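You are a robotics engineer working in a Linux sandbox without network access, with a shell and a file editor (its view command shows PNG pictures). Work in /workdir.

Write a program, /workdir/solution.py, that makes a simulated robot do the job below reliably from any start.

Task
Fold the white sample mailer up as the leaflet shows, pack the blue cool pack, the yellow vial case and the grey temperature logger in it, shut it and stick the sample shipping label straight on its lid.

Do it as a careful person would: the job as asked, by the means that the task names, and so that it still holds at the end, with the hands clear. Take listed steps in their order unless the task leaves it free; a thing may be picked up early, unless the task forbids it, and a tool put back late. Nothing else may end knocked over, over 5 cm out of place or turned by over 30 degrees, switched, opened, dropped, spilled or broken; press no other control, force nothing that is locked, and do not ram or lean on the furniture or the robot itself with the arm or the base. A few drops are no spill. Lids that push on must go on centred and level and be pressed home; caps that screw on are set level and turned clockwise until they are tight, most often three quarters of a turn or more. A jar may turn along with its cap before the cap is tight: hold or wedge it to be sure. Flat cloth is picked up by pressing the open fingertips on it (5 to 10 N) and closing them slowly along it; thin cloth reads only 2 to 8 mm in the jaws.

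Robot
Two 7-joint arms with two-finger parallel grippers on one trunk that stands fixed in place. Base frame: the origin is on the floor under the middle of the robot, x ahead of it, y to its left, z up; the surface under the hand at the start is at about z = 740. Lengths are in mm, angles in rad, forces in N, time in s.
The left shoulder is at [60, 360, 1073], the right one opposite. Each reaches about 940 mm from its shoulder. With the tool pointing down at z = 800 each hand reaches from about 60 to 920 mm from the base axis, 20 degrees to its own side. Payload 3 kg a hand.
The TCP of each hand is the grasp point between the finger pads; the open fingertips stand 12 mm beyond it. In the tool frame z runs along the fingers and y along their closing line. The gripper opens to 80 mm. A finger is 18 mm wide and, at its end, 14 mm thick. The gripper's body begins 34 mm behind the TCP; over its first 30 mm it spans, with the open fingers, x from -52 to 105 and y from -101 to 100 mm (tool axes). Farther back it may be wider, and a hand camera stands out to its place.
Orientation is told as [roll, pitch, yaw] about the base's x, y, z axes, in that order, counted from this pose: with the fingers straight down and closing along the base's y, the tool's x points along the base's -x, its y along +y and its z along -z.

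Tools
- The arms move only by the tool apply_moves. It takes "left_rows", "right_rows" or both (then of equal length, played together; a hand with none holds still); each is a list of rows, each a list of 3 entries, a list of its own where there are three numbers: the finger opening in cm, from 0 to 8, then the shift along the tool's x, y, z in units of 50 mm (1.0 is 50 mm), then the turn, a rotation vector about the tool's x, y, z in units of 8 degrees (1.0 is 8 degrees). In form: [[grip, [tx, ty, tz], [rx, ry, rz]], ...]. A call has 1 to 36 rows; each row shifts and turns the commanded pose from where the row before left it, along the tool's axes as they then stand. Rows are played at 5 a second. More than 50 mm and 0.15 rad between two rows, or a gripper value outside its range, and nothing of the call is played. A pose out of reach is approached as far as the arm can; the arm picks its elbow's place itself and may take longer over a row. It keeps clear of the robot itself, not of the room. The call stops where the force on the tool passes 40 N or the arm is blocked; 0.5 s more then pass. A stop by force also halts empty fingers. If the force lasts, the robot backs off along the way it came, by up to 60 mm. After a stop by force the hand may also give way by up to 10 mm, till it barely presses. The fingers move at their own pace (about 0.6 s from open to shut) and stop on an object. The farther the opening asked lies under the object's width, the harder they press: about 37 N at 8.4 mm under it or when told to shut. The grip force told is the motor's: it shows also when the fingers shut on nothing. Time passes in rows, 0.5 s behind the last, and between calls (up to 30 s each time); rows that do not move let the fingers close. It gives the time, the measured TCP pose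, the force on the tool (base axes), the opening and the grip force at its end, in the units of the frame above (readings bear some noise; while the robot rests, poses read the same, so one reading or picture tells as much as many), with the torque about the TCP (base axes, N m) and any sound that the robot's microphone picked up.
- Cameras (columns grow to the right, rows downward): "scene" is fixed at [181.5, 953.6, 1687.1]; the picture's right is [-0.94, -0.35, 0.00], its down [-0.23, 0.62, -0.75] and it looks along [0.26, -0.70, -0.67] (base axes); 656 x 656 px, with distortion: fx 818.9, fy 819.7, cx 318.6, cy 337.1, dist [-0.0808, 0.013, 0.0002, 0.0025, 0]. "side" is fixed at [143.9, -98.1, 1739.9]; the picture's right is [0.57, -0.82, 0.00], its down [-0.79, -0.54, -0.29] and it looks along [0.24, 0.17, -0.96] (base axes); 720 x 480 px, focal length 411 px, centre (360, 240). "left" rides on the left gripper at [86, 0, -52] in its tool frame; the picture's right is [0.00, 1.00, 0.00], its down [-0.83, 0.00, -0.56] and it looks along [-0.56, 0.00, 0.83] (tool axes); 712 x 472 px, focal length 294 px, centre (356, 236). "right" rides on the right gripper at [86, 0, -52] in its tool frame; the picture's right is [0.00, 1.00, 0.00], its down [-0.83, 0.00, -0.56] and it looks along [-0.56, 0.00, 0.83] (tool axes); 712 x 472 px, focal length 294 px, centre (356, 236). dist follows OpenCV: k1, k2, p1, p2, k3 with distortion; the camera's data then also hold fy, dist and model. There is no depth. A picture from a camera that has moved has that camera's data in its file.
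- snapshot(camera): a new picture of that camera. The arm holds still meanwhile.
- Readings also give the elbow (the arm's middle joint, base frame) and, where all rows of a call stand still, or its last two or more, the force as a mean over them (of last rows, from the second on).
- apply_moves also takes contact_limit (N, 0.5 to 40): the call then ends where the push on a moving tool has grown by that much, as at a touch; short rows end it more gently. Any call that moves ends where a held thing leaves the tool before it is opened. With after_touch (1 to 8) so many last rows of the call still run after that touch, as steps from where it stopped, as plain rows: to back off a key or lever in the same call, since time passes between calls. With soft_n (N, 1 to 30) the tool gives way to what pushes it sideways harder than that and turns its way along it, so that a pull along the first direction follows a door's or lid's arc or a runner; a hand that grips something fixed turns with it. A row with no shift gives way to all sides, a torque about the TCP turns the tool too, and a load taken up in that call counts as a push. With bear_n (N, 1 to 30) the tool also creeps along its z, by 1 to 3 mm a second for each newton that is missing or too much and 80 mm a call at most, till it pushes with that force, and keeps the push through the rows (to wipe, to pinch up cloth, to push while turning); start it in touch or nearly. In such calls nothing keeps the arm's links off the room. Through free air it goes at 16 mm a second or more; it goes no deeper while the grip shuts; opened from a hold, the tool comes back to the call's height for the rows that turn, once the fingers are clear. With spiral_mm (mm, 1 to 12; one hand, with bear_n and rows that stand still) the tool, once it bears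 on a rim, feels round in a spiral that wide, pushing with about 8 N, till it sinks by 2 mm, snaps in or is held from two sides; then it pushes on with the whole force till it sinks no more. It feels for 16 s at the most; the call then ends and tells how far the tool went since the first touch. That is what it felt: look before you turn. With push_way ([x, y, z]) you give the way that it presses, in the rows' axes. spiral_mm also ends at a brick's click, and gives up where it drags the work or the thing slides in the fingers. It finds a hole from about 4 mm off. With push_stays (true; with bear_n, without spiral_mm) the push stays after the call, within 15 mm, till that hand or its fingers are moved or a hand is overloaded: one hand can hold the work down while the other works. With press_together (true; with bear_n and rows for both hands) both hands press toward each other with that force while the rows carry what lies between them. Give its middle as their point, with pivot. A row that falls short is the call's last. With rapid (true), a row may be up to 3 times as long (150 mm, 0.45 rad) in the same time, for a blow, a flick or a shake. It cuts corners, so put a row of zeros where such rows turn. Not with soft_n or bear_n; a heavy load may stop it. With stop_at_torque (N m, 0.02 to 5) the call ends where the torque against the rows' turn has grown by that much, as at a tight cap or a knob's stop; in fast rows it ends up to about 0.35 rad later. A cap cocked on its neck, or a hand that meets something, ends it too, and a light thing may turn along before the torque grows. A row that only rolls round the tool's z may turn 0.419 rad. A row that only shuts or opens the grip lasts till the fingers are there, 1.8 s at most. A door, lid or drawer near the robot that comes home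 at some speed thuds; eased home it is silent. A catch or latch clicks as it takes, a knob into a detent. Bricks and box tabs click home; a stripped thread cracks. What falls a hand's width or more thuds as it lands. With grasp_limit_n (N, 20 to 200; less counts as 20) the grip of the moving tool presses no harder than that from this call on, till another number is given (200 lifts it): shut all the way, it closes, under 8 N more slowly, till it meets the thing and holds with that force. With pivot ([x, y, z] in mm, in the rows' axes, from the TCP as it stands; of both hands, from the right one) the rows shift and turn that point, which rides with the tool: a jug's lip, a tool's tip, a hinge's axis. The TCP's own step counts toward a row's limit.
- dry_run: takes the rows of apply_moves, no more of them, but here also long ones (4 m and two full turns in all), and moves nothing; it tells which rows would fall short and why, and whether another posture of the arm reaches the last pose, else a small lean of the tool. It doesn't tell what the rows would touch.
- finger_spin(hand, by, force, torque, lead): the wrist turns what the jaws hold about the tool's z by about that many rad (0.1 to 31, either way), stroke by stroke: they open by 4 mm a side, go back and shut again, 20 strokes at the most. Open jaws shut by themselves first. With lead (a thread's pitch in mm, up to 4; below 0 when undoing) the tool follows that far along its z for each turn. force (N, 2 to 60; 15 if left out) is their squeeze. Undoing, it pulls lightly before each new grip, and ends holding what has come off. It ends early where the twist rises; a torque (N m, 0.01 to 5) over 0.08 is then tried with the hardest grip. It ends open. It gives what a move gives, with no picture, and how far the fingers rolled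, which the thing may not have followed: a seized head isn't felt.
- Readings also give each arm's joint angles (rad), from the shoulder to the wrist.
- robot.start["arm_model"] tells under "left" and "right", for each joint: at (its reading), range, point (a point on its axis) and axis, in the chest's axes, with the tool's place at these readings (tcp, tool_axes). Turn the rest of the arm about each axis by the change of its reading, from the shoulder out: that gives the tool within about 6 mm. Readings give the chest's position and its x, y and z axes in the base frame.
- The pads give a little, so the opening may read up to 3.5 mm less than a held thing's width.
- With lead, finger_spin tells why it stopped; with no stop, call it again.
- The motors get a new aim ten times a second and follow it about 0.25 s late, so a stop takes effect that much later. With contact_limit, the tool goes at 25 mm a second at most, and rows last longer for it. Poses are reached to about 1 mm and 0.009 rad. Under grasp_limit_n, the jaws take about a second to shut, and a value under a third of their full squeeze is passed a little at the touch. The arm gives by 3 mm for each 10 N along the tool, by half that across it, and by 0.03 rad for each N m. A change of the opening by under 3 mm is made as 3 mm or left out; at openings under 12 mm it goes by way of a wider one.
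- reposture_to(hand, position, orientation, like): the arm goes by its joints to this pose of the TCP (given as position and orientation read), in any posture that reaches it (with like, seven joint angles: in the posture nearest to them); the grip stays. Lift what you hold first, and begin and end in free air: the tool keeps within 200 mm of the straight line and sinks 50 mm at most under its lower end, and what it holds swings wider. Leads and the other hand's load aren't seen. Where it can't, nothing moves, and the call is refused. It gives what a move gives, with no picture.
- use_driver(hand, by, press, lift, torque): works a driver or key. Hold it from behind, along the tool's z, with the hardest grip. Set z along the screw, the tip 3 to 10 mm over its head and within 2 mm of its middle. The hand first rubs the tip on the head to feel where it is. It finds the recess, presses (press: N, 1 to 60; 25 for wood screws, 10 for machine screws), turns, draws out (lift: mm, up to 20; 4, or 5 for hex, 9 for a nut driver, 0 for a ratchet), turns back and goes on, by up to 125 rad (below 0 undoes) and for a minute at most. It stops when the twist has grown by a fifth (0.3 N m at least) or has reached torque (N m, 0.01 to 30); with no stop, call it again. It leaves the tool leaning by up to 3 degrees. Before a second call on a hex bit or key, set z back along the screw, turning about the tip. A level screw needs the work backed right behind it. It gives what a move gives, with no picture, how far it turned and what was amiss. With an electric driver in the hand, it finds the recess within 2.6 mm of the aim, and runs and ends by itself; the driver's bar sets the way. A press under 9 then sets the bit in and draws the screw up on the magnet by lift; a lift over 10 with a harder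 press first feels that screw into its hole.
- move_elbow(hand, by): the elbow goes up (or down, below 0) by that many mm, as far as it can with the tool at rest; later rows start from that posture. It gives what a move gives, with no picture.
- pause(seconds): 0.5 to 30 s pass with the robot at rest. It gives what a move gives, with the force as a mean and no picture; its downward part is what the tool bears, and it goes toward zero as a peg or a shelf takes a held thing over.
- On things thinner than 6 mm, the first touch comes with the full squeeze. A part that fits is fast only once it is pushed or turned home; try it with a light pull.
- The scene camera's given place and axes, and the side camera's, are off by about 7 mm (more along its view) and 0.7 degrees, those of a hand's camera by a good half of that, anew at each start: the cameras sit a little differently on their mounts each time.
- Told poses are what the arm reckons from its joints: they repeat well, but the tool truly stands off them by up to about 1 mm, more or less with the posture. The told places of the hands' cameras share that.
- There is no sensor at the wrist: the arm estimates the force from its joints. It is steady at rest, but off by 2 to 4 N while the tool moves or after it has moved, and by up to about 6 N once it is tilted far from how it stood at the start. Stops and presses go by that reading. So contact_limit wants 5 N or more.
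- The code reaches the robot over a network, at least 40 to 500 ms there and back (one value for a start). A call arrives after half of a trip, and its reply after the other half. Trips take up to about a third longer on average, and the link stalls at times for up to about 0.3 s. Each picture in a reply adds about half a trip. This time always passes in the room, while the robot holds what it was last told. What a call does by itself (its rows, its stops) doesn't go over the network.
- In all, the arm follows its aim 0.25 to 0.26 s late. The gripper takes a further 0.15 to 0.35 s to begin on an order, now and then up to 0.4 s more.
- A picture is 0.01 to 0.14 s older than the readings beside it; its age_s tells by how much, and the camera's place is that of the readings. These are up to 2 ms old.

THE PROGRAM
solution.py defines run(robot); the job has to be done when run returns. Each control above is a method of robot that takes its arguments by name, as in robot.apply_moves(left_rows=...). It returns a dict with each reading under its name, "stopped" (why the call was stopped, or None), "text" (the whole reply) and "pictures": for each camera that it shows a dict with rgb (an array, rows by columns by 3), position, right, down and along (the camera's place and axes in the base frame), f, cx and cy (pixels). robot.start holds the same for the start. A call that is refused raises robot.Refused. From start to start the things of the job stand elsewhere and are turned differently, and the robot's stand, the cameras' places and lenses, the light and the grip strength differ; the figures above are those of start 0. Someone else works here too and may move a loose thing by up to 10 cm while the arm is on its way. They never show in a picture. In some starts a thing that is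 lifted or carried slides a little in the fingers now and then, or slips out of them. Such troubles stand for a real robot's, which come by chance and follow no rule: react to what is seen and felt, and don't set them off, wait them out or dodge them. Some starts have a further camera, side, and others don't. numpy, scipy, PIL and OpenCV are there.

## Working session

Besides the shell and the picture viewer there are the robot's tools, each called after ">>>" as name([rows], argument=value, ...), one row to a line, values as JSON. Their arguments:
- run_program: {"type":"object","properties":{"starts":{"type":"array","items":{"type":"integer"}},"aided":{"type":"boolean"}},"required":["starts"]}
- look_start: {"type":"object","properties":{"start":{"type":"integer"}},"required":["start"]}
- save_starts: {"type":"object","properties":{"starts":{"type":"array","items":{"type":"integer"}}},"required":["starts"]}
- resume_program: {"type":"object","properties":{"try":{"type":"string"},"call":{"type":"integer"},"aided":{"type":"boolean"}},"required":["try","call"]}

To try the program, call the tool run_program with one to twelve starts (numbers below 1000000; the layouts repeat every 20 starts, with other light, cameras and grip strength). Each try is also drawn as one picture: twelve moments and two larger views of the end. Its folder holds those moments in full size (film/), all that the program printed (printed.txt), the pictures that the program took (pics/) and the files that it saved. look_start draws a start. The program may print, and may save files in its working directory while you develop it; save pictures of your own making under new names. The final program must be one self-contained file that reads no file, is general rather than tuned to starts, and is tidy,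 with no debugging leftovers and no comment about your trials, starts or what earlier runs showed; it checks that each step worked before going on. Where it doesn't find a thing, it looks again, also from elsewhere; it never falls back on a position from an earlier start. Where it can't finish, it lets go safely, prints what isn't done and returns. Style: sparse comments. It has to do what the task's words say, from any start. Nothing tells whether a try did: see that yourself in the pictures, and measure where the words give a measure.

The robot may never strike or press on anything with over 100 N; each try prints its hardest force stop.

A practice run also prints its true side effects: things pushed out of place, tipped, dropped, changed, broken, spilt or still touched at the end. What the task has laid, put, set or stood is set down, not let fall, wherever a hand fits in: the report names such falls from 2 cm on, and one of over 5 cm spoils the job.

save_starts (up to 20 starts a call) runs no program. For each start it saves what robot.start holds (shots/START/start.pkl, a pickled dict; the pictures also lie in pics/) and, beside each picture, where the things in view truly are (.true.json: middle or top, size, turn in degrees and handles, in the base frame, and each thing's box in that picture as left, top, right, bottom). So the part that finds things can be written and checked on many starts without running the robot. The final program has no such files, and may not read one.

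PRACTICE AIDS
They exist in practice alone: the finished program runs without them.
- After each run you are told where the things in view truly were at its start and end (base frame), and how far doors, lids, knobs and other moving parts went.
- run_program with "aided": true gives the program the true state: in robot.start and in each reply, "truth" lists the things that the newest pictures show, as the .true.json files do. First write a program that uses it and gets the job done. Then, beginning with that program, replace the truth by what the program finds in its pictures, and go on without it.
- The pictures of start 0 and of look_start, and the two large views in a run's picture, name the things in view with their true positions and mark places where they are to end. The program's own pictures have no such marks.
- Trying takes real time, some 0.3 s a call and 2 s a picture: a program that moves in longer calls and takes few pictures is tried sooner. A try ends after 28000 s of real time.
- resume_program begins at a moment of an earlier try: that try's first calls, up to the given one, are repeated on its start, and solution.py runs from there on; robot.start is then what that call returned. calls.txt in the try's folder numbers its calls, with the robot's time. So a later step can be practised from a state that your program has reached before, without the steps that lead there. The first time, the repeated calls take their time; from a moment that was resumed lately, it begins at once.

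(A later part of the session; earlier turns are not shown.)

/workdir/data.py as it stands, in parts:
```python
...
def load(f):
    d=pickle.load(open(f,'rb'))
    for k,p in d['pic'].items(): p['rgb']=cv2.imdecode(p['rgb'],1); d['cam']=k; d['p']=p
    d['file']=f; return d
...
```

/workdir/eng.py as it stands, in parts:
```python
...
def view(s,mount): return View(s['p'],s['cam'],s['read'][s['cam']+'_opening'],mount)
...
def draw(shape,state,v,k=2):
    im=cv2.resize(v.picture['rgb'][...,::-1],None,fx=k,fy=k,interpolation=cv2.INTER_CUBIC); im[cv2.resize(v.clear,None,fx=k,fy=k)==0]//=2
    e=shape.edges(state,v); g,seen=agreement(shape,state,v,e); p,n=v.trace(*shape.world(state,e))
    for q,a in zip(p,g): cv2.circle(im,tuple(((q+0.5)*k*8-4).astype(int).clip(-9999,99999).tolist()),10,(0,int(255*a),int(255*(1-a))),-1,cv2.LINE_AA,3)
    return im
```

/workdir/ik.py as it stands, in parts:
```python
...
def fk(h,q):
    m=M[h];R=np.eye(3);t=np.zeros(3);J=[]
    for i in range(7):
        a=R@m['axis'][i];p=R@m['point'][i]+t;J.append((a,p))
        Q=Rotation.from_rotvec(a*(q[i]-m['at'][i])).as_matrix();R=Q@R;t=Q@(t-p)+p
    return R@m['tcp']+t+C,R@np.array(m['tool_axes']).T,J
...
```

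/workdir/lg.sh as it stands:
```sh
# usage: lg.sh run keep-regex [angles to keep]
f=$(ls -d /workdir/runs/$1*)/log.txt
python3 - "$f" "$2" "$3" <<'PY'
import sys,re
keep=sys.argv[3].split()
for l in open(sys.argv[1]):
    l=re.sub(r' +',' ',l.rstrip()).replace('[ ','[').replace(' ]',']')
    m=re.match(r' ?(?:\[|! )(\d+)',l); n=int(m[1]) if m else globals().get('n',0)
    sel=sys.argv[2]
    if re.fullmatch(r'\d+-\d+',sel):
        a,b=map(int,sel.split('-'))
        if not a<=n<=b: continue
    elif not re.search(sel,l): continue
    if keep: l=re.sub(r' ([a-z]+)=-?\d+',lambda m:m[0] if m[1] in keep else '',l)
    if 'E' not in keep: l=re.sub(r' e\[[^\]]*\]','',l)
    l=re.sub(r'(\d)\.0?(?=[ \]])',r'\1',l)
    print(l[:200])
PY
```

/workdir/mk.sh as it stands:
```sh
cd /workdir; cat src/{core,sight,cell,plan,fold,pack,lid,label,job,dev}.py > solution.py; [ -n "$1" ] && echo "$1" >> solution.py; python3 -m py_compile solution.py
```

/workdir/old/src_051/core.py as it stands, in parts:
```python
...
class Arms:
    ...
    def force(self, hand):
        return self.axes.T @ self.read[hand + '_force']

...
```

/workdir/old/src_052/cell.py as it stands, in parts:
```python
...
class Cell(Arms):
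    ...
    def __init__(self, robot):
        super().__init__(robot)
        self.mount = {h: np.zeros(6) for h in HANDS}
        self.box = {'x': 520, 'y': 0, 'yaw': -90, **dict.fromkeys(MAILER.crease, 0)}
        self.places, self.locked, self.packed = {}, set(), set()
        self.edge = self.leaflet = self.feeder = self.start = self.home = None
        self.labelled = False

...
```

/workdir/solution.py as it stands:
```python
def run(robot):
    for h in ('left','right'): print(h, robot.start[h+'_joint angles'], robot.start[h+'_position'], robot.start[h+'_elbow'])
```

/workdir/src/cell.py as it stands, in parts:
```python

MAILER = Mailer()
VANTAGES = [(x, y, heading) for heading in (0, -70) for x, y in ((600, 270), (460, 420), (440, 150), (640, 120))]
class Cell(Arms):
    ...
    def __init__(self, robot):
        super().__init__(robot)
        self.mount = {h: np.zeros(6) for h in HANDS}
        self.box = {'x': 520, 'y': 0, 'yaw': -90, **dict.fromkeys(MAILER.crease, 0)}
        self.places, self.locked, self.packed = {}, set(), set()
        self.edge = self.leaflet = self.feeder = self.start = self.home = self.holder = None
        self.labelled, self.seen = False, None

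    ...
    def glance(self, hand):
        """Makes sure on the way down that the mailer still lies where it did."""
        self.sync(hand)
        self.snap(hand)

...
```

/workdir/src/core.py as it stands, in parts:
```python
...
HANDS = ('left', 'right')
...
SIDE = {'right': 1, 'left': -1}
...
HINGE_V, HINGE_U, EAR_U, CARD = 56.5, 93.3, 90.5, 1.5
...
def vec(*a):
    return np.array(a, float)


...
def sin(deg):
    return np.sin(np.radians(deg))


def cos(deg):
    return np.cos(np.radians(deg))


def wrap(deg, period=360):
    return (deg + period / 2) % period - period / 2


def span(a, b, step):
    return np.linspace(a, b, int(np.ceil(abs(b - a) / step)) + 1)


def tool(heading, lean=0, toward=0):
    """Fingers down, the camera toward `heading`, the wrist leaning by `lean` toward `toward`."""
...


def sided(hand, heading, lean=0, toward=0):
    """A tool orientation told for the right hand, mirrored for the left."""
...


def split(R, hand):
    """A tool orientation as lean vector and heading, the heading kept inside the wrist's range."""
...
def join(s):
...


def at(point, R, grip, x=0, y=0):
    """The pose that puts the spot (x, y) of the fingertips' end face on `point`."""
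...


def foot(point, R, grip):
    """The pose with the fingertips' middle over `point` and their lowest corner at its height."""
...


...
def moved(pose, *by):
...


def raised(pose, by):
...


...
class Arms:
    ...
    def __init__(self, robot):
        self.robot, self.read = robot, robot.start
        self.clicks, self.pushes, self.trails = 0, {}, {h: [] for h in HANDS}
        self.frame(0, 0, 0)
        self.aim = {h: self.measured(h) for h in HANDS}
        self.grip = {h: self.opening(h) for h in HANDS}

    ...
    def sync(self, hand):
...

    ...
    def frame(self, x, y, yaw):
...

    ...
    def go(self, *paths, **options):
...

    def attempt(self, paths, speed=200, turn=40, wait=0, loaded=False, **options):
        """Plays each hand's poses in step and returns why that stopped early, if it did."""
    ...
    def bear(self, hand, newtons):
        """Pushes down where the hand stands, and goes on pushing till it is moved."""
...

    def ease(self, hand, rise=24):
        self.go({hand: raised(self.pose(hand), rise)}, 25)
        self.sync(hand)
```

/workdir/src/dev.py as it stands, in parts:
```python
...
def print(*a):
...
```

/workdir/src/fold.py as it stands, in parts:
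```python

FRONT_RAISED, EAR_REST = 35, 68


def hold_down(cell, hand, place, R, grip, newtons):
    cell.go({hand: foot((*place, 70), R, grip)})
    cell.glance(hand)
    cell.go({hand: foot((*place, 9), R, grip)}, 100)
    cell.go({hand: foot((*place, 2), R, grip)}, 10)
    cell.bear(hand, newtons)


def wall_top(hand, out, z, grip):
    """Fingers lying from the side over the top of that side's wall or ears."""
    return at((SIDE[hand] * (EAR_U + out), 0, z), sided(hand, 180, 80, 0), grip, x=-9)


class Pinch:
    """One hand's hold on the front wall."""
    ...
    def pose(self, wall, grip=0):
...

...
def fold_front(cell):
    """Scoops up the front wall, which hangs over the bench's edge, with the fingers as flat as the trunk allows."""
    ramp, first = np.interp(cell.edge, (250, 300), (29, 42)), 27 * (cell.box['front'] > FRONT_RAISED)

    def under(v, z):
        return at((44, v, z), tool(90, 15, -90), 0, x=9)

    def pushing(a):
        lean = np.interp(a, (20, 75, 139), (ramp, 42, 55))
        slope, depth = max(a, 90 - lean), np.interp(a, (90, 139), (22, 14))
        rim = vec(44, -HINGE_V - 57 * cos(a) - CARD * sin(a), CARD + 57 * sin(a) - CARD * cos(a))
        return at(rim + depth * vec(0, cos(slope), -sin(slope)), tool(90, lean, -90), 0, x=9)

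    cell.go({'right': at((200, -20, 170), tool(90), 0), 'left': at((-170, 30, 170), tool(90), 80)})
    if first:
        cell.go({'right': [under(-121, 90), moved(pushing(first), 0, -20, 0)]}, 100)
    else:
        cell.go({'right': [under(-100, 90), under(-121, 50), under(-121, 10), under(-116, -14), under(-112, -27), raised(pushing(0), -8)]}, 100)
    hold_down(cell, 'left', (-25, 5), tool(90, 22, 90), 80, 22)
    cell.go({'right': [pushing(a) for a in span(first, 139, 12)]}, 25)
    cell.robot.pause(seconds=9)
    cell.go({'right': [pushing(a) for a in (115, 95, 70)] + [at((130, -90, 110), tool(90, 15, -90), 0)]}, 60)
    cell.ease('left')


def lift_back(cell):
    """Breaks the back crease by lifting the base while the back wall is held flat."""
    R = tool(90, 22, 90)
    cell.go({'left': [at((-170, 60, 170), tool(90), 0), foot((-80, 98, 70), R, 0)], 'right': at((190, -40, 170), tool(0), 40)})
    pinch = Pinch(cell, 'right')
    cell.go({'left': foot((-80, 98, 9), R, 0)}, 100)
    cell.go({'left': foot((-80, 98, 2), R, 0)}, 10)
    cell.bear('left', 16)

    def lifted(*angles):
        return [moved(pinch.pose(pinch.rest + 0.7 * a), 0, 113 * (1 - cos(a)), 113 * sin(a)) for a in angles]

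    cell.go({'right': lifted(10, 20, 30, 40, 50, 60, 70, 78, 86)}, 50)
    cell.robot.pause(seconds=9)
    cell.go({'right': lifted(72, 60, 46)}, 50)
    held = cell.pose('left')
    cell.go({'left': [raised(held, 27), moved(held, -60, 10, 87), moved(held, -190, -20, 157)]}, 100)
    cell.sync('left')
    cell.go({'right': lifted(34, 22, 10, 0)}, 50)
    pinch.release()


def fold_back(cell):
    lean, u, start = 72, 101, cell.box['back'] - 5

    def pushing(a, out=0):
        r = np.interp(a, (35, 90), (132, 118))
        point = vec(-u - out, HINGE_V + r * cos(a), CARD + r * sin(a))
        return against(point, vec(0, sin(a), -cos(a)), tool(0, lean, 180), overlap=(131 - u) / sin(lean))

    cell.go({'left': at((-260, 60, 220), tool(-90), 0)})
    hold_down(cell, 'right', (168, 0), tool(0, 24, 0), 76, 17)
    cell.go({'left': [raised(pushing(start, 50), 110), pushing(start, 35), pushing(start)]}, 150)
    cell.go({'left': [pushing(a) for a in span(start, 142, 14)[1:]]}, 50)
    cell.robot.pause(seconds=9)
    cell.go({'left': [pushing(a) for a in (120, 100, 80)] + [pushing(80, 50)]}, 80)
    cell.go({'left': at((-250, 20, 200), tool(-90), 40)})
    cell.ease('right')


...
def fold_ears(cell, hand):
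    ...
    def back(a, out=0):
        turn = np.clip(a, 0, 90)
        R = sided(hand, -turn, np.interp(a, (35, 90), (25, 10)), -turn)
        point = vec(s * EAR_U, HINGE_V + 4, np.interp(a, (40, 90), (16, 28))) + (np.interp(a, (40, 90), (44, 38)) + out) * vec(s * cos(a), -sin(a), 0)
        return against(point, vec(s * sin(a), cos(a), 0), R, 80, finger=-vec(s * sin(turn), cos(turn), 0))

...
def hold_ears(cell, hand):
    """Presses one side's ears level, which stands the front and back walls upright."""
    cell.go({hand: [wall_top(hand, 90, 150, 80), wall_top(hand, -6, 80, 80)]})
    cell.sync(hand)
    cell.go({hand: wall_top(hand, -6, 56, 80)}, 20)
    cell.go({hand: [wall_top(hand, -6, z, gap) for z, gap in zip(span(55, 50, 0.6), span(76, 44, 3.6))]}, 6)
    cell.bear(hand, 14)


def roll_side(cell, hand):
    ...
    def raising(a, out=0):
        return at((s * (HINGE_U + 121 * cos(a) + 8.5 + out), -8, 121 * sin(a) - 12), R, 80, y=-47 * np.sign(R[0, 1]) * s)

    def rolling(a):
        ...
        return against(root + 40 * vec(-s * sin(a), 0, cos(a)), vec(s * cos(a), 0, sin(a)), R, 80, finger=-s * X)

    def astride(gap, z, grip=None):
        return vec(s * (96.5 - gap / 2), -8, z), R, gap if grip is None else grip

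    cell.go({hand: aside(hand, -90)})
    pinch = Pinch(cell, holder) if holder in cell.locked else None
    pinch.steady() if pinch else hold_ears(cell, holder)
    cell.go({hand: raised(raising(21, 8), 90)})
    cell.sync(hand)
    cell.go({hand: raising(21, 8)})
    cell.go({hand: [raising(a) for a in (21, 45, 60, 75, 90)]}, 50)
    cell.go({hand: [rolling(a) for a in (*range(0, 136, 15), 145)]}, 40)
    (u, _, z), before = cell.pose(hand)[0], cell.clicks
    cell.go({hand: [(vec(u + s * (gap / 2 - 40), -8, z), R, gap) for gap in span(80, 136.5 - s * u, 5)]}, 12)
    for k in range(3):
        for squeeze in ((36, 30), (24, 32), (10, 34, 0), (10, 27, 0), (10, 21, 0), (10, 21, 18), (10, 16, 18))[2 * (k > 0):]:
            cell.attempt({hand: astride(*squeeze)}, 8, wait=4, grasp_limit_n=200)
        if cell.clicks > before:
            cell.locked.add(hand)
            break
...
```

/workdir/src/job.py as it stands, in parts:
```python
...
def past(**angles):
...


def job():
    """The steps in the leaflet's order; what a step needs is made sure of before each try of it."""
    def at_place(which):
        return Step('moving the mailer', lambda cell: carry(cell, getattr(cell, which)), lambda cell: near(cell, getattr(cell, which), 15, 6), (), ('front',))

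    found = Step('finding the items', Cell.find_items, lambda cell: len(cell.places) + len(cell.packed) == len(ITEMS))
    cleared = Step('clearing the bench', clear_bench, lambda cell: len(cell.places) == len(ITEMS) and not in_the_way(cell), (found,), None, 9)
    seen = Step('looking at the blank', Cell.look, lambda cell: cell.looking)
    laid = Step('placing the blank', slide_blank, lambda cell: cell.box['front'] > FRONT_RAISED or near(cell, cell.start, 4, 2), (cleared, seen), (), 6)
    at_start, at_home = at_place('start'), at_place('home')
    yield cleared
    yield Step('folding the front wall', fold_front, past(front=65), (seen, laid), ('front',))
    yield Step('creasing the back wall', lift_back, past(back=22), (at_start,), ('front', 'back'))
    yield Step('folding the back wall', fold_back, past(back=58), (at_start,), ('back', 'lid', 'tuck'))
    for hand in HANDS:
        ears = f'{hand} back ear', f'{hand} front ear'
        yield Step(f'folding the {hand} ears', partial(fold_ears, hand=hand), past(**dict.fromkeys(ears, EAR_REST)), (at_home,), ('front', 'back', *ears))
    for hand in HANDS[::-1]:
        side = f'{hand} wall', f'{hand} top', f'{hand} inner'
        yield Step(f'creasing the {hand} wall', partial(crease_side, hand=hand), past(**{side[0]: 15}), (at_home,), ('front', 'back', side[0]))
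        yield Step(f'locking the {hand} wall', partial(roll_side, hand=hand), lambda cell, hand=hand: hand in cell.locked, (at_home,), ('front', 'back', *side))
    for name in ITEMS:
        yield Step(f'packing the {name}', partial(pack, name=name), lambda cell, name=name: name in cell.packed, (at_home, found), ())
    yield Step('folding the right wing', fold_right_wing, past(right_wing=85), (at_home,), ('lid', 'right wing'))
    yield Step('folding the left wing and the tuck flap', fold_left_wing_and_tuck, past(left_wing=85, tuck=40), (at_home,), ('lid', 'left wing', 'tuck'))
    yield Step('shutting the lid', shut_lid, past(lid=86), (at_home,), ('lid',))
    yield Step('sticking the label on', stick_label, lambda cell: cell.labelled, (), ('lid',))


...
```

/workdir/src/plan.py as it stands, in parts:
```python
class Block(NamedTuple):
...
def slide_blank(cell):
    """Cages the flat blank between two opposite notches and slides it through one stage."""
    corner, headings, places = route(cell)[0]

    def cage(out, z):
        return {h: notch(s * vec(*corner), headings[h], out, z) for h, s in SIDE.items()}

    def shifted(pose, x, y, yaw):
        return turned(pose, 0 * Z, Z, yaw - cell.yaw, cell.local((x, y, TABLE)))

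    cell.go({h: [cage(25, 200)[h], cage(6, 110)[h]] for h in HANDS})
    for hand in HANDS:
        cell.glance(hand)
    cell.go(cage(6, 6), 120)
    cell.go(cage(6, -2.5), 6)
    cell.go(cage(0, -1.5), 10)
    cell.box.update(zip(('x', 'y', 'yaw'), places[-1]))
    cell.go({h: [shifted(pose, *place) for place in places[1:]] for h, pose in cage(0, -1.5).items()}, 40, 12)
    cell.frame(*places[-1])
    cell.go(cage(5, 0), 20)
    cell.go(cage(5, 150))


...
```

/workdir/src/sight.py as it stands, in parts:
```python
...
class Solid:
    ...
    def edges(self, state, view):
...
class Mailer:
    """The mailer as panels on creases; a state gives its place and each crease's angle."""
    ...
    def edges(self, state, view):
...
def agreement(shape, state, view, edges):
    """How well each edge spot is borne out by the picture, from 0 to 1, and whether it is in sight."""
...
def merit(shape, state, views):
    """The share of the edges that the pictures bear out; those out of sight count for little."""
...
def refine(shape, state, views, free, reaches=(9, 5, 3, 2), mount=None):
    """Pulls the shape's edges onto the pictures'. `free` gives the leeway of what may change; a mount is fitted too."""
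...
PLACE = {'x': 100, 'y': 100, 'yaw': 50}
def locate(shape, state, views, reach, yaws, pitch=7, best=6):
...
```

```bash
cd /workdir; cat > c1.py <<'E'
from ik import *
ql=[0.792,0.846,-0.578,1.787,0.621,1.089,-3.238];qr=[0.379,0.55,0.243,1.878,0.632,0.965,-1.337]
x=np.load('arm.npy').reshape(-1,4);L=np.array([0,0,0,0,0,0,1,1,1,2,2,2]);print(x.round())
def sph(h,q):
    P,Q,J=fk(h,q);w=J[4][1]+C;a5,a6,a7=J[4][0],J[5][0],J[6][0]
    F=[(P,Q),(w,np.array([np.cross(a6,a7),a6,a7]).T),(w,np.array([np.cross(a6,a5),a6,a5]).T)]
    print(h,P,[ (j[1]+C).round() for j in J[3:]])
    return np.array([F[l][0]+F[l][1]@s[:3] for l,s in zip(L,x)])
A,B=sph('left',ql),sph('right',qr)
D=np.linalg.norm(A[:,None]-B,axis=-1)-x[:,3,None]-x[:,3]
for k in np.argsort(D.ravel())[:5]: i,j=divmod(k,12);print(i,j,D[i,j].round(),A[i].round(),B[j].round())
E
python3 c1.py; ./lg.sh 058_start4 "150-160" "fw bw"; ./lg.sh 058_start3 "120-136" "fw bw"
```

```text
[[ -41.  -39.   17.   20.]
 [   2.   84.  -96.   22.]
 [   7.  -92.  -86.   23.]
 [ 123.  -17.  -64.   19.]
 [  -8.   -2. -160.   34.]
 [ -44.    4.  -63.   17.]
 [ 115.  -42.   46.   19.]
 [ 109.   13.  -32.   35.]
 [   5.    1.  -18.   42.]
 [  -5.   49.   16.    8.]
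 [  14.  -91.    2.   60.]
 [ -23.  -84. -109.   16.]]
left [600.78 195.29 758.62] [array([ 290.,  191., 1231.]), array([595., 187., 983.]), array([595., 187., 983.]), array([637., 197., 852.])]
right [508.55  54.77 874.32] [array([ 270., -255., 1301.]), array([ 517.,  -55., 1070.]), array([ 517.,  -55., 1070.]), array([551.,  12., 954.])]
10 4 17.0 [616.  98. 991.] [ 579.   -6. 1004.]
10 5 19.0 [616.  98. 991.] [538.  67. 944.]
10 2 41.0 [616.  98. 991.] [626.  15. 898.]
1 0 57.0 [640. 112. 847.] [543. 101. 859.]
5 0 65.0 [583. 191. 833.] [543. 101. 859.]
[151 lift_back:874] l[-80.3 101.8 79.6] F[-1 -2 2] g0 r[188.7 -40.5 180.7] F[0 0 -1] g40 | box [0 0 16] y0 t15 bw=15
[152 __init__:821] r[55.9 -74.9 134.7] F[1 1 1] g40 | box [0 0 16] y0 t15 bw=15 fw=78
[154 __init__:823] r[57.4 -66.2 47.2] F[1 0 1] g40 | box [1 -0 5] y1 t3 bw=14 fw=78
[155 __init__:824] r[57.8 -65.8 47.6] F[1 1 0] g3 | box [2 -1 6] y0 t4 bw=14 fw=74
[156 lift_back:876] l[-80.5 102.4 19.5] F[0 -2 4] g0 | box [2 -2 5] y0 t4 bw=6 fw=74
[157 lift_back:877] l[-80.3 102.5 17.8] F[-1 -8 15] g0 | box [2 -2 6] y0 t4 bw=4 fw=74
[158 bear:265] l[-80.3 102.6 17.8] F[-2 -9 16] g0 | box [2 -1 5] y0 t4 bw=4 fw=74
 ! 159 right hand OOR: row 18 (row 18: the arm would meet the other arm; short by 8 mm and 0.035 rad)
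[159 lift_back:883] l[-80.5 103.7 18.4] F[-1 -6 16] g0 r[58.8 12.2 136.7] F[4 -3 0] g3 | box [2.4 25 55] y1 t55 bw=48 fw=63
creasing the back wall: out of reach
[160 back_out:248] l[-80.7 103.7 19.5] F[-1 0 4] g0 | box [1.5 28 56] y1 t53 bw=44 fw=64
[120 back_out:248] l[-22.8 16.2 16.8] F[-4 -5 22] g80 r[44.3 -118.8 -21.4] F[0 -2 3] g0 | box [1.2 11 1] y2 t0 fw=65
[121 back_out:248] l[-22.8 16.2 16.8] F[-4 -5 21] g80 r[44.3 -122.6 -20.2] F[1 0 2] g0 | box [1.2 11 1] y2 t0 fw=65
[122 back_out:248] l[-22.8 16.2 16.8] F[-5 -6 24] g80 r[44.5 -124.6 -19.9] F[0 1 2] g0 | box [1.2 11 1] y2 t0 fw=65
[123 back_out:248] l[-22.8 16.2 16.8] F[-4 -5 21] g80 r[44 -127.9 -6.4] F[-1 0 2] g0 | box [1.2 11 1] y2 t0 fw=65
[124 back_out:248] l[-22.8 16.2 16.8] F[-4 -5 21] g80 r[44.7 -130.3 5.1] F[0 -1 1] g0 | box [1.2 11 1] y2 t0 fw=65
[125 back_out:248] l[-22.8 16.2 16.8] F[-4 -4 20] g80 r[44.2 -132.7 17] F[0 -2 0] g0 | box [1.2 11 1] y2 t0 fw=65
[126 back_out:248] l[-22.8 16.3 16.8] F[-4 -5 21] g80 r[44.2 -132.5 37.4] F[0 2 0] g0 | box [1.2 11 1] y2 t0 fw=65
[127 back_out:248] l[-22.7 16.3 16.8] F[-3 -4 21] g80 r[44.2 -133.2 57.5] F[0 1 1] g0 | box [1.2 11 1] y2 t0 fw=65
[128 back_out:248] l[-22.7 16.3 16.8] F[-5 -6 24] g80 r[43.7 -125.7 70.5] F[1 2 0] g0 | box [1.2 11 1] y2 t0 fw=65
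[129 back_out:248] l[-22.7 16.3 16.8] F[-4 -5 21] g80 r[43.9 -118.4 84.3] F[-1 1 0] g0 | box [1.2 11 1] y2 t0 fw=65
 ! 130 right hand OOR: row 2 (row 2: the arm would meet the other arm; short by 5 mm and 0 rad)
[130 back_out:248] l[-22.7 16.3 16.8] F[-4 -5 21] g80 r[43.9 -113.5 92.8] F[0 -2 0] g0 | box [1.2 11 1] y2 t0 fw=65
 ! 131 right hand OOR: row 1 (row 1: the arm would meet the other arm; short by 8 mm and 0 rad)
[131 back_out:248] l[-22.7 16.3 16.8] F[-4 -5 21] g80 r[43.8 -113.8 93.1] F[1 -1 0] g0 | box [1.2 11 1] y2 t0 fw=65
[132 retreat:665] l[-22.7 16.3 16.8] F[-4 -5 21] g80 r[44 -113.1 93.3] F[1 -1 0] g16 | box [1.2 11 1] y2 t0 fw=65
 ! 133 right hand OOR: row 1 (row 1: the arm would meet the other arm; short by 8 mm and 0 rad)
[133 retreat:666] l[-22.7 16.3 16.8] F[-4 -5 21] g80 r[44 -113.1 93.2] F[1 -1 0] g16 | box [1.2 11 1] y2 t0 fw=65
 ! 134 right hand OOR: row 1 (row 1: the arm would meet the other arm; short by 18 mm and 0 rad)
[134 retreat:667] l[-22.7 16.3 16.8] F[-4 -5 21] g80 r[44 -113.1 93.3] F[1 -1 0] g16 | box [1.2 11 1] y2 t0 fw=65
[135 back_out:248] l[-22.7 16.3 16.9] F[-1 -2 19] g80 | box [1.2 11 1] y2 t0 fw=65
[136 back_out:248] l[-25.6 10.7 17.4] F[1 3 4] g80 | box [-0.9 6 1] y2 t0 fw=64
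```

```bash
cd /workdir; ./lg.sh 058_start11 "196-212" "fw bw row rbe rfe lbe lfe"; echo; ./lg.sh 058_start3 "hold_ears|roll_side|bear" "fw bw row lbe lfe" | tail -32 | head -14
```

```text
[196 release:837] l[-57.8 -65.6 46] F[2 1 0] g30 | box [0 1 1] y0 t0 bw=72 fw=78 lbe=87 lfe=85 rfe=85
[197 release:838] l[-58.1 -75.9 146.1] F[0 1 -1] g30 | box [0 1 1] y0 t0 bw=72 fw=78 lbe=87 lfe=85 rfe=85
[198 look:645] l[-137.7 -21.7 211.2] F[1 0 0] g80 r[137.3 -20.5 211.9] F[4 -1 1] g80 | box [0 1 1] y0 t0 lbe=87 lfe=85 rbe=85 rfe=85 row=28
 = box [514 25 -90] right
STEP 7 locking the right wall call 200
[201 roll_side:989] r[278 -18.1 222.5] F[1 1 -1] g80 | box [0 0 1] y0 t0 fw=78 lbe=87 lfe=85
[202 hold_ears:968] l[-93.6 -0.3 90.3] F[0 0 -2] g80 | box [5 -1 1] y-1 t0 bw=72 fw=78 lbe=87 lfe=85
[203 hold_ears:970] l[-95.4 0.8 70.5] F[0 -2 11] g80 | box [5 -1 1] y-1 t0 bw=72 fw=78 lbe=88 lfe=85
[204 hold_ears:971] l[-95.4 0.3 64.6] F[1 0 11] g44 | box [4 1 1] y-1 t0 bw=92 fw=92 lbe=88 lfe=85
[205 bear:265] l[-95.4 0.3 64.5] F[-1 -1 12] g44 | box [4 1 1] y-1 t0 bw=92 fw=92 lbe=88 lfe=85
[206 roll_side:992] l[-95.4 0.3 64.4] F[-1 -1 15] g44 r[268.9 -6.5 134.4] F[3 0 1] g80 | box [4 1 1] y-1 t0 bw=92 fw=92 lbe=88 lfe=85
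[207 roll_side:994] l[-95.3 0.4 64.5] F[0 -1 12] g44 r[269.3 -7.9 43.5] F[2 1 1] g80 | box [4 1 1] y-1 t0 bw=92 fw=92 lbe=88 lfe=85
[208 roll_side:995] l[-105.6 4.9 64.1] F[-16 8 13] g44 r[156.5 -7.9 122.2] F[28 -2 7] g76 | box [-19 2 6] y-1 t3 bw=92 fw=89 lbe=127 lfe=98
 ! 209 stopped in row 14 (right hand): the force on the tool passed its limit at 44 N
[209 roll_side:996] l[-97.7 2.1 64.4] F[1 -2 8] g43 r[99.1 -0.1 100.1] F[0 -1 0] g80 | box [-13 -2 1] y-1 t0 lbe=124 lfe=92 rbe=86 rfe=86 row=28
[210 bear:265] l[-97 2 63.7] F[-1 -2 14] g43 | box [-13 -2 1] y-1 t0 lbe=126 lfe=93 rbe=86 rfe=86 row=28
locking the right wall: stopped in row 14 (right hand): the force on the tool passed its limit at 44 N (the readings are from after the stop); the commanded pose is now the measured one
[211 back_out:248] l[-96.8 2.1 63.6] F[0 -2 15] g43 r[98 -8.4 80.4] F[3 2 1] g80 | box [-13 -2 1] y-1 t0 lbe=126 lfe=94 rbe=86 rfe=86 row=28
[212 back_out:248] l[-96.8 2.2 63.6] F[1 -2 14] g43 r[100.7 -7.9 92.6] F[3 1 0] g80 | box [-13 -2 1] y-1 t0 lbe=126 lfe=94 rbe=86 rfe=86 row=28

[63 bear:265] l[-24.3 10.8 17] F[-5 -8 22] g80 | box [1 -0 1] y0 t0
[65 bear:265] l[-23.5 12.8 16.8] F[-6 -7 21] g80 | box [1.1 3 1] y0 t0 fw=6
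[103 bear:265] l[-23.8 11.8 16.8] F[-3 -7 22] g80 | box [0 1 1] y0 t0 fw=1
[105 bear:265] l[-22.9 16 16.8] F[-4 -5 23] g80 Jr6:0.07 r[44 -43.6 34.5] F[-1 -1 8] g0 | box [1.2 11 1] y2 t0 fw=118
[153 bear:265] l[-23.9 11.1 16.9] F[-3 -6 22] g80 | box [0 0 1] y0 t0 fw=64
[155 bear:265] l[-22.9 14.3 17] F[-4 -9 23] g80 Jr6:0.04 r[43.8 -47.2 34.9] F[-2 -3 6] g0 | box [0.3 5 1] y1 t0 fw=122
[158 bear:265] l[-22.2 16.8 16.9] F[-3 -8 24] g80 | box [1 20 1] y2 t0 fw=89
[194 bear:265] l[-79.9 102.4 17] F[-2 -6 17] g1 | box [1 -0 2] y0 t0 fw=69
[211 bear:265] r[172.8 -0.1 17.6] F[1 -6 17] g76 | box [0 0 2] y0 t0 bw=40 fw=69
[290 roll_side:989] r[280.3 -19.4 222.3] F[2 1 1] g80 | box [0 0 1] y0 t0 fw=68 lbe=87 lfe=84
[291 hold_ears:968] l[-94.9 -0.3 90.4] F[-2 -4 0] g80 | box [5 -0.9 1] y-1 t0 bw=72 fw=68 lbe=87 lfe=84
[292 hold_ears:970] l[-95.7 1.2 70.8] F[-2 -4 12] g80 | box [5 -0.9 1] y-1 t0 bw=71 fw=69 lbe=87 lfe=84
[293 hold_ears:971] l[-95.9 1 66.1] F[-4 -3 12] g44 | box [5 -0.9 1] y-1 t0 bw=89 fw=87 lbe=87 lfe=83
[294 bear:265] l[-95.8 1.1 66] F[-4 -3 13] g44 | box [5 -0.9 1] y-1 t0 bw=89 fw=87 lbe=87 lfe=84
```

```bash
cd /workdir; ./lg.sh 058_start11 "206-211" | cut -d'|' -f2; grep -n "roll_side:99[45]" runs/05[58]*/log.txt | sed 's/  */ /g;s/runs.//;s/.log.txt//' | cut -c1-230
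```

```text
 box [4 1 1] y-1 t0 bw=92 fw=92 lbe=88 lfe=85 llw=1 riw=1
 box [4 1 1] y-1 t0 bw=92 fw=92 lbe=88 lfe=85 llw=1 riw=1 rwt=1
 box [-19 2 6] y-1 t3 bw=92 fw=89 lbe=127 lfe=98 llw=2 low=3 riw=10 rlw=1 rwt=10
 ! 209 stopped in row 14 (right hand): the force on the tool passed its limit at 44 N
 box [-13 -2 1] y-1 t0 lbe=124 lfe=92 llw=1 rbe=86 rfe=86 riw=-1 rlw=-2 row=28 rwt=-2
 box [-13 -2 1] y-1 t0 lbe=126 lfe=93 llw=1 rbe=86 rfe=86 riw=-1 rlw=-2 row=28 rwt=-2
locking the right wall: stopped in row 14 (right hand): the force on the tool passed its limit at 44 N (the readings are from after the stop); the commanded pose is now the measured one
 box [-13 -2 1] y-1 t0 lbe=126 lfe=94 llw=1 rbe=86 rfe=86 riw=-1 rlw=-2 row=28 rwt=-2
058_start0:229:[254 t=535 roll_side:994] l[-94.3 -0.4 65. ] e[-0.1 0.2 0.1] F[-3 2 12] g44 r[270.3 -7.8 44. ] e[0.5 0.2 0.3] F[ 0 -2 1] g80 | box [4. 3. 1.] y-1.0 t0 bw=89 fw=92 lbe=72 lfe=85 llw=1 riw=1 rwt=1
058_start0:230:[255 t=540 roll_side:995] l[-94.7 -0.6 64.8] e[-0.5 0. -0.1] F[-4 1 13] g44 r[149.3 -8.2 121.1] e[ 0.5 -0.2 -0.2] F[ 0 -3 1] g80 | box [3. 2. 2.] y-1.0 t0 lbe=72 lfe=87 llw=1 riw=6 row=86 rwt=7
058_start11:188:[207 t=475 roll_side:994] l[-95.3 0.4 64.5] e[0.1 0.1 0. ] F[ 0 -1 12] g44 r[269.3 -7.9 43.5] e[-0.5 0.1 -0.2] F[2 1 1] g80 | box [4. 1. 1.] y-1.0 t0 bw=92 fw=92 lbe=88 lfe=85 llw=1 riw=1 rwt=1
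058_start11:189:[208 t=479 roll_side:995] l[-105.6 4.9 64.1] e[-10.2 4.6 -0.4] F[-16 8 13] g44 r[156.5 -7.9 122.2] e[7.7 0.1 0.9] F[28 -2 7] g76 | box [-19. 2. 6.] y-1.0 t3 bw=92 fw=89 lbe=127 lfe=98 llw=2 low=3 riw=10 rlw=1 rwt=1
058_start11:234:[252 t=544 roll_side:994] l[-94.8 1.1 65.1] e[ 0.1 -0.4 0.1] F[ 1 4 15] g43 r[269.4 -8. 43.2] e[-0.3 -0. -0.5] F[2 2 2] g80 | box [ 3.1 -0.7 1. ] y-1.0 t0 bw=91 fw=86 lbe=86 lfe=85 riw=-1 rwt=-2
058_start11:235:[253 t=548 roll_side:995] l[-94.8 1.1 65. ] e[ 0.1 -0.4 0. ] F[ 1 5 14] g43 r[148.4 -7.7 119.7] e[-0.4 0.3 -1.6] F[ 4 0 -1] g80 | box [ 2.1 -0.8 2. ] y-1.0 t0 lbe=86 lfe=86 rfe=89 riw=6 rlw=-1 row=87 rwt=6
058_start3:285:[296 t=678 roll_side:994] l[-95.7 1.2 65.9] e[ 0.1 0.1 -0.1] F[-4 -4 15] g44 r[270. -8.7 44.6] e[ 0.2 -0.7 0.9] F[1 0 1] g80 | box [ 5. -0.9 1. ] y-1.0 t0 bw=89 fw=87 lbe=87 lfe=84 llw=1 riw=1 rwt=1
058_start3:286:[297 t=683 roll_side:995] l[-95.4 1.3 65.9] e[ 0.4 0.2 -0.1] F[-4 -3 14] g44 r[149. -8.5 121.8] e[ 0.2 -0.5 0.5] F[1 1 0] g80 | box [ 5. -0.9 1. ] y-1.0 t0 lbe=88 lfe=84 llw=1 riw=6 row=87 rwt=7
```

```bash
cd /workdir; cp -r src old/src_060; python3 - <<'E'
import re
def sub(f,a,b):
    s=open('src/'+f).read(); assert s.count(a)==1,(f,a,s.count(a)); open('src/'+f,'w').write(s.replace(a,b))
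sub('core.py','''    def ease(self, hand, rise=24):
''','''    def press(self, hand, newtons):
        """Sinks a hand that nearly touches till it pushes down with about that force."""
        for _ in range(5):
            lack = newtons - self.read[hand + '_force'][2]
            if abs(lack) < 2.5:
                break
            self.go({hand: raised(self.pose(hand), -np.clip(lack / 2.8, -4, 5))}, 10, wait=2)

    def ease(self, hand, rise=24):
''')
sub('fold.py','''def hold_down(cell, hand, place, R, grip, newtons):
    cell.go({hand: foot((*place, 70), R, grip)})
    cell.glance(hand)
    cell.go({hand: foot((*place, 9), R, grip)}, 100)
    cell.go({hand: foot((*place, 2), R, grip)}, 10)
    cell.bear(hand, newtons)


def wall_top(hand, out, z, grip):
    """Fingers lying from the side over the top of that side's wall or ears."""
    return at((SIDE[hand] * (EAR_U + out), 0, z), sided(hand, 180, 80, 0), grip, x=-9)
''','''def hold_down(cell, hand, place, R, grip, newtons):
    cell.go({hand: [foot((*place, z), R, grip) for z in (70, 9)]}, 120)
    cell.go({hand: foot((*place, 1), R, grip)}, 10)
    cell.holder = hand
    cell.press(hand, newtons)


def wall_top(hand, out, z, grip, skew=0):
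    """Fingers lying from the side over the top of that side's wall or ears."""
    return at((SIDE[hand] * (EAR_U + out), 0, z), sided(hand, 180 + skew, 80, skew), grip, x=-9)
''')
sub('fold.py','''    ramp, first = np.interp(cell.edge, (250, 300), (29, 42)), 27 * (cell.box['front'] > FRONT_RAISED)
''','''    first = 27 * (cell.box['front'] > FRONT_RAISED)
''')
sub('fold.py','''        lean = np.interp(a, (20, 75, 139), (ramp, 42, 55))
        slope, depth = max(a, 90 - lean), np.interp(a, (90, 139), (22, 14))
        rim = vec(44, -HINGE_V - 57 * cos(a) - CARD * sin(a), CARD + 57 * sin(a) - CARD * cos(a))
''','''        rim = vec(44, -HINGE_V - 57 * cos(a) - CARD * sin(a), CARD + 57 * sin(a) - CARD * cos(a))
        lean = min(np.interp(a, (75, 139), (42, 46)), np.degrees(np.arcsin(min(1, (cell.origin[0] + rim[1] - TRUNK) / 222))))
        slope, depth = max(a, 90 - lean), np.interp(a, (90, 139), (22, 14))
''')
sub('fold.py','''FRONT_RAISED, EAR_REST = 35, 68''','''FRONT_RAISED, EAR_REST, TRUNK = 35, 68, 144''')
sub('fold.py','''    cell.go({'right': at((200, -20, 170), tool(90), 0), 'left': at((-170, 30, 170), tool(90), 80)})
    if first:
        cell.go({'right': [under(-121, 90), moved(pushing(first), 0, -20, 0)]}, 100)
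    else:
        cell.go({'right': [under(-100, 90), under(-121, 50), under(-121, 10), under(-116, -14), under(-112, -27), raised(pushing(0), -8)]}, 100)
    hold_down(cell, 'left', (-25, 5), tool(90, 22, 90), 80, 22)
''','''    cell.go({'right': at((200, -60, 170), tool(90), 0), 'left': at((-170, 30, 170), tool(90), 80)})
    cell.glance('left')
    entry = [moved(under(-125, 50), 106, 0, 0), under(-121, 30)]
    if first:
        cell.go({'right': entry + [moved(pushing(first), 0, -12, 0)]}, 100)
    else:
        cell.go({'right': entry + [under(-121, 10), under(-116, -14), under(-112, -27), raised(pushing(0), -8)]}, 100)
    hold_down(cell, 'left', (-25, 10), tool(90, 22, 90), 80, 22)
''')
sub('fold.py','''[pushing(a) for a in (115, 95, 70)] + [at((130, -90, 110), tool(90, 15, -90), 0)]}, 60)''','''[pushing(a) for a in (115, 95, 65)] + [moved(pushing(65), 110, -10, 60)]}, 60)''')
sub('fold.py','''    R = tool(90, 22, 90)
    cell.go({'left': [at((-170, 60, 170), tool(90), 0), foot((-80, 98, 70), R, 0)], 'right': at((190, -40, 170), tool(0), 40)})
    pinch = Pinch(cell, 'right')
    cell.go({'left': foot((-80, 98, 9), R, 0)}, 100)
    cell.go({'left': foot((-80, 98, 2), R, 0)}, 10)
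    cell.bear('left', 16)
''','''    R, place = tool(90, 23, 108), (-100, 97)
    cell.go({'left': [at((-170, 60, 170), tool(90), 0), foot((*place, 70), R, 0)], 'right': at((190, -40, 170), tool(0), 40)})
    pinch = Pinch(cell, 'right', 66)
    hold_down(cell, 'left', place, R, 0, 16)
''')
sub('fold.py','''    cell.sync('left')
    cell.go({'right': lifted(34''','''    cell.holder = 'right'
    cell.go({'right': lifted(34''')
sub('fold.py','''    cell.go({'left': at((-260, 60, 220), tool(-90), 0)})
''','''    cell.go({'left': at((-260, 60, 220), tool(-90), 0), 'right': foot((168, 0, 130), tool(0, 24, 0), 76)})
    cell.glance('right')
''')
sub('fold.py','''        R = sided(hand, -turn, np.interp(a, (35, 90), (25, 10)), -turn)
''','''        R = sided(hand, -turn, np.interp(a, (35, 90), (25, 12)), -turn + np.interp(a, (60, 105), (0, 40)))
''')
sub('fold.py','''    cell.go({hand: [wall_top(hand, 90, 150, 80), wall_top(hand, -6, 80, 80)]})
    cell.sync(hand)
    cell.go({hand: wall_top(hand, -6, 56, 80)}, 20)
    cell.go({hand: [wall_top(hand, -6, z, gap) for z, gap in zip(span(55, 50, 0.6), span(76, 44, 3.6))]}, 6)
''','''    cell.go({hand: [wall_top(hand, 90, 150, 80), wall_top(hand, 15, 80, 80, -6)]})
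    cell.sync(hand)
    cell.go({hand: [wall_top(hand, -9, z, 80, -6) for z in (70, 56)]}, 20)
    cell.go({hand: [wall_top(hand, -9, z, gap, -6) for z, gap in zip(span(55, 50, 0.6), span(76, 44, 3.6))]}, 6)
''')
sub('fold.py','''        return at((s * (HINGE_U + 121 * cos(a) + 8.5 + out), -8, 121 * sin(a) - 12), R, 80, y=-47 * np.sign(R[0, 1]) * s)
''','''        lean = min(np.degrees(np.arcsin(1.21 * sin(min(a, 45)) - 0.22)), np.interp(a, (55, 90), (25, 0)))
        u, z = HINGE_U + 121 * cos(a) + 8.5 * cos(lean) - 12 * sin(lean) + out, 121 * sin(a) - 8.5 * sin(lean) - 12 * cos(lean)
        return at((s * u, -8, z), sided(hand, -90, lean, 0), 80, y=-47 * np.sign(R[0, 1]) * s)
''')
sub('fold.py','''    cell.go({hand: raised(raising(21, 8), 90)})
    cell.sync(hand)
    cell.go({hand: raising(21, 8)})
    cell.go({hand: [raising(a) for a in (21, 45, 60, 75, 90)]}, 50)
''','''    first = min(cell.box[hand + ' wall'], 50) - 2
    cell.go({hand: moved(raising(first, 12), s * 20, 0, 90)})
    cell.sync(hand)
    cell.go({hand: raising(first, 12)})
    cell.go({hand: [raising(a) for a in span(first, 90, 12)]}, 50)
''')
sub('job.py',"past(**{side[0]: 15})","past(**{side[0]: 17})")
sub('plan.py','''    cell.go({h: [shifted(pose, *place) for place in places[1:]] for h, pose in cage(0, -1.5).items()}, 40, 12)
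    cell.frame(*places[-1])
    cell.go(cage(5, 0), 20)
    cell.go(cage(5, 150))
''','''    if not cell.attempt({h: [shifted(pose, *place) for place in places[1:]] for h, pose in cage(0, -1.5).items()}, 40, 12):
        cell.frame(*places[-1])
        cell.attempt(cage(5, 0), 20)
    cell.trails = {h: [] for h in HANDS}
    cell.go({h: raised(cell.pose(h), 150) for h in HANDS})
''')
sub('core.py','''        self.go({hand: raised(self.pose(hand), rise)}, 25)
        self.sync(hand)
''','''        self.go({hand: raised(self.pose(hand), rise)}, 25)
        self.sync(hand)
        self.holder = None
''')
sub('core.py',"self.clicks, self.pushes, self.trails = 0, {}, {h: [] for h in HANDS}","self.clicks, self.holder, self.pushes, self.trails = 0, None, {}, {h: [] for h in HANDS}")
sub('cell.py',"self.start = self.home = self.holder = None","self.start = self.home = None")
E
bash mk.sh; cat eng.py data.py; ls runs/05[58]*/shot*.pkl | wc -l;  ls runs/04[68]*/shot*.pkl runs/050*/shot*.pkl | wc -l
```

```text
from data import *
exec(open('/workdir/src/core.py').read()+open('/workdir/src/sight.py').read())
np.set_printoptions(precision=2,suppress=True,linewidth=200)
M=Mailer(); FLAT={n:0.0 for n in M.crease}
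def view(s,mount): return View(s['p'],s['cam'],s['read'][s['cam']+'_opening'],mount)
def tpose(t): return dict(x=t['centre'][0],y=t['centre'][1],yaw=t['yaw'])
def draw(shape,state,v,k=2):
    im=cv2.resize(v.picture['rgb'][...,::-1],None,fx=k,fy=k,interpolation=cv2.INTER_CUBIC); im[cv2.resize(v.clear,None,fx=k,fy=k)==0]//=2
    e=shape.edges(state,v); g,seen=agreement(shape,state,v,e); p,n=v.trace(*shape.world(state,e))
    for q,a in zip(p,g): cv2.circle(im,tuple(((q+0.5)*k*8-4).astype(int).clip(-9999,99999).tolist()),10,(0,int(255*a),int(255*(1-a))),-1,cv2.LINE_AA,3)
    return im
import pickle,glob,cv2,numpy as np
def load(f):
    d=pickle.load(open(f,'rb'))
    for k,p in d['pic'].items(): p['rgb']=cv2.imdecode(p['rgb'],1); d['cam']=k; d['p']=p
    d['file']=f; return d
def shots(run): return [load(f) for f in sorted(glob.glob(f'/workdir/runs/{run}*/shot*.pkl'))]
399
68
```

```bash
cd /workdir; cat > t6.py <<'E'
# offline test of measure along the looks of runs: t6.py "run-glob" [draw]
from eng import *
import sys,time,os
exec(open('src/fit.py').read())
TN = {'front': 'front wall', 'back': 'back wall', 'lid': 'lid', 'tuck': 'tuck flap'}
for _h in HANDS: TN.update({f'{_h} {a}': f'{_h} {b}' for a, b in (('front ear', 'front ear'), ('back ear', 'back ear'), ('wall', 'outer wall'), ('top', 'wall top'), ('inner', 'inner wall'), ('wing', 'lid wing'))})
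def expect(step):
    h='left' if 'left' in step else 'right'
    if 'front wall' in step: return {'front':78}
    if step=='creasing the back wall': return {'front':75,'back':39}
    if step=='folding the back wall': return {'back':74,'lid':0}
    if 'ears' in step: return {'front':77,'back':73,h+' back ear':85,h+' front ear':85}
    if 'creasing' in step: return {h+' wall':25}
    if 'locking' in step: return {'front':90,'back':90,h+' wall':90,h+' top':88,h+' inner':91}
    if 'right wing' in step: return {'right wing':97}
    if 'left wing' in step: return {'left wing':97,'tuck':52}
    if 'shutting' in step: return {'lid':91,'tuck':90,'left wing':90,'right wing':90}
    return {}
def looks(d):
    S=[load(f) for f in sorted(glob.glob(d+'/shot*.pkl'))]
    return [(a,b) for a,b in zip(S,S[1:]) if int(b['file'][-8:-4])==int(a['file'][-8:-4])+1 and a['cam']=='left' and b['cam']=='right' and 'overview' not in a['stack'] and 'survey' not in a['stack']]
if __name__=='__main__':
  for d in sorted(glob.glob('runs/'+sys.argv[1]+'*')):
    box=None;print(d)
    for a,b in looks(d):
        views=[view(s,s['mount']) for s in (a,b)]
        box={**(box or FLAT),**{k:a['box'][k] for k in PLACE}}
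        t=time.time();worth,box=fit_mailer(box,views,expect(a['step']),14,4);t=time.time()-t
        T=b['truth'];m=T['white sample mailer'];fr=a['fresh']|b['fresh']
        err=vec(box['x']-m['centre'][0],box['y']-m['centre'][1],wrap(box['yaw']-m['yaw']))
        ab=lambda n:''.join(w[0] for w in n.split())
        bad=[f"{ab(n)}={box[n]:.0f}/{T[t]['now']:.0f}" for n,t in TN.items() if t in fr and 'now' in T[t] and abs(box[n]-T[t]['now'])>3]
        print(a['file'][-8:-4],''.join(w[:2] for w in a['step'].split() if w!='the'),f'{worth:.2f}',err.round(1),*[f'{box[n]:.0f}' for n in expect(a['step'])],*bad)
        if len(sys.argv)>2: cv2.imwrite(f"v/m{os.path.basename(d)}_{a['file'][-8:-4]}.png",np.hstack([draw(M,box,v,1.3) for v in views]))
E
cat > src/fit.py <<'E'


MAILER = Mailer()


def evidence(state, views):
    """Edges that the pictures bear out count for a state, those that they don't count against it."""
    return sum(((good - 0.45) * seen).sum() for good, seen in (agreement(MAILER, state, v, MAILER.edges(state, v)) for v in views))


def fit_mailer(old, views, expected, reach, turn):
    """The mailer's place and angles, some creases having been moved toward the expected ones, with their merit."""
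    guesses = [{**old, **expected}, old][:1 + bool(expected)]
    state = max((locate(MAILER, guess, views, (reach, reach), span(-turn, turn, 5), 7, 2 + reach // 40)[1] for guess in guesses), key=partial(evidence, views=views))
    for name in expected:
        state = max(({**state, name: a} for a in (state[name], *range(-3, 120, 3))), key=partial(evidence, views=views))
    state = refine(MAILER, state, views, {**PLACE, **{name: 8 if name in expected else 3 for name in MAILER.crease}}, (6, 4, 3, 2))
    return merit(MAILER, state, views), state
E
sed -i 's/^MAILER = Mailer()$//' src/cell.py; sed -i 's/core,sight,cell/core,sight,fit,cell/' mk.sh; time python3 t6.py 058_start3 d
```

```text
runs/058_start3
0043 fofrwa 0.90 [-0.4 -0.4  0.5] 1
0046 fofrwa 0.61 [-1.   2.   0.2] -3
0055 fofrwa 0.87 [-1.1 -0.8  0.1] 1
0095 fofrwa 0.87 [-0.3 -0.2  0.3] 2
0145 fofrwa 0.83 [-1.1 -0.1 -0.3] 64
0172 fofrwa 0.83 [-0.5 -0.3  0.3] 69
0185 crbawa 0.81 [-0.6 -0.6  0.3] 69 -1
0204 crbawa 0.76 [-1.2 -0.4 -0.4] 70 39
0219 fobawa 0.75 [-1.2 -0.2  0. ] 77 2
0232 foleea 0.43 [ -0.8 -57.3   1.5] 69 61 -1 -1 b=61/77
0253 foleea 0.77 [-1.2 -0.4 -0.1] 69 72 89 86
0274 foriea 0.77 [-1.4 -0.6 -0.2] 69 72 88 87
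0288 crriwa 0.77 [-1.  -0.3  0.3] 26
0315 loriwa 0.76 [-0.9 -0.5 -0.5] 93 88 90 91 87 rfe=86/90
0329 crlewa 0.75 [-0.6 -0.6  0.2] 27 lfe=87/84 rfe=86/90
0343 crlewa 0.75 [-0.9 -0.6  0.1] 30 rfe=86/90
0357 crlewa 0.75 [-0.1 -0.3 -0. ] 32 rfe=86/90
0371 crlewa 0.75 [-0.3 -0.3 -0. ] 31 rfe=86/90
real	0m29.680s
user	0m29.373s
sys	0m0.227s
```

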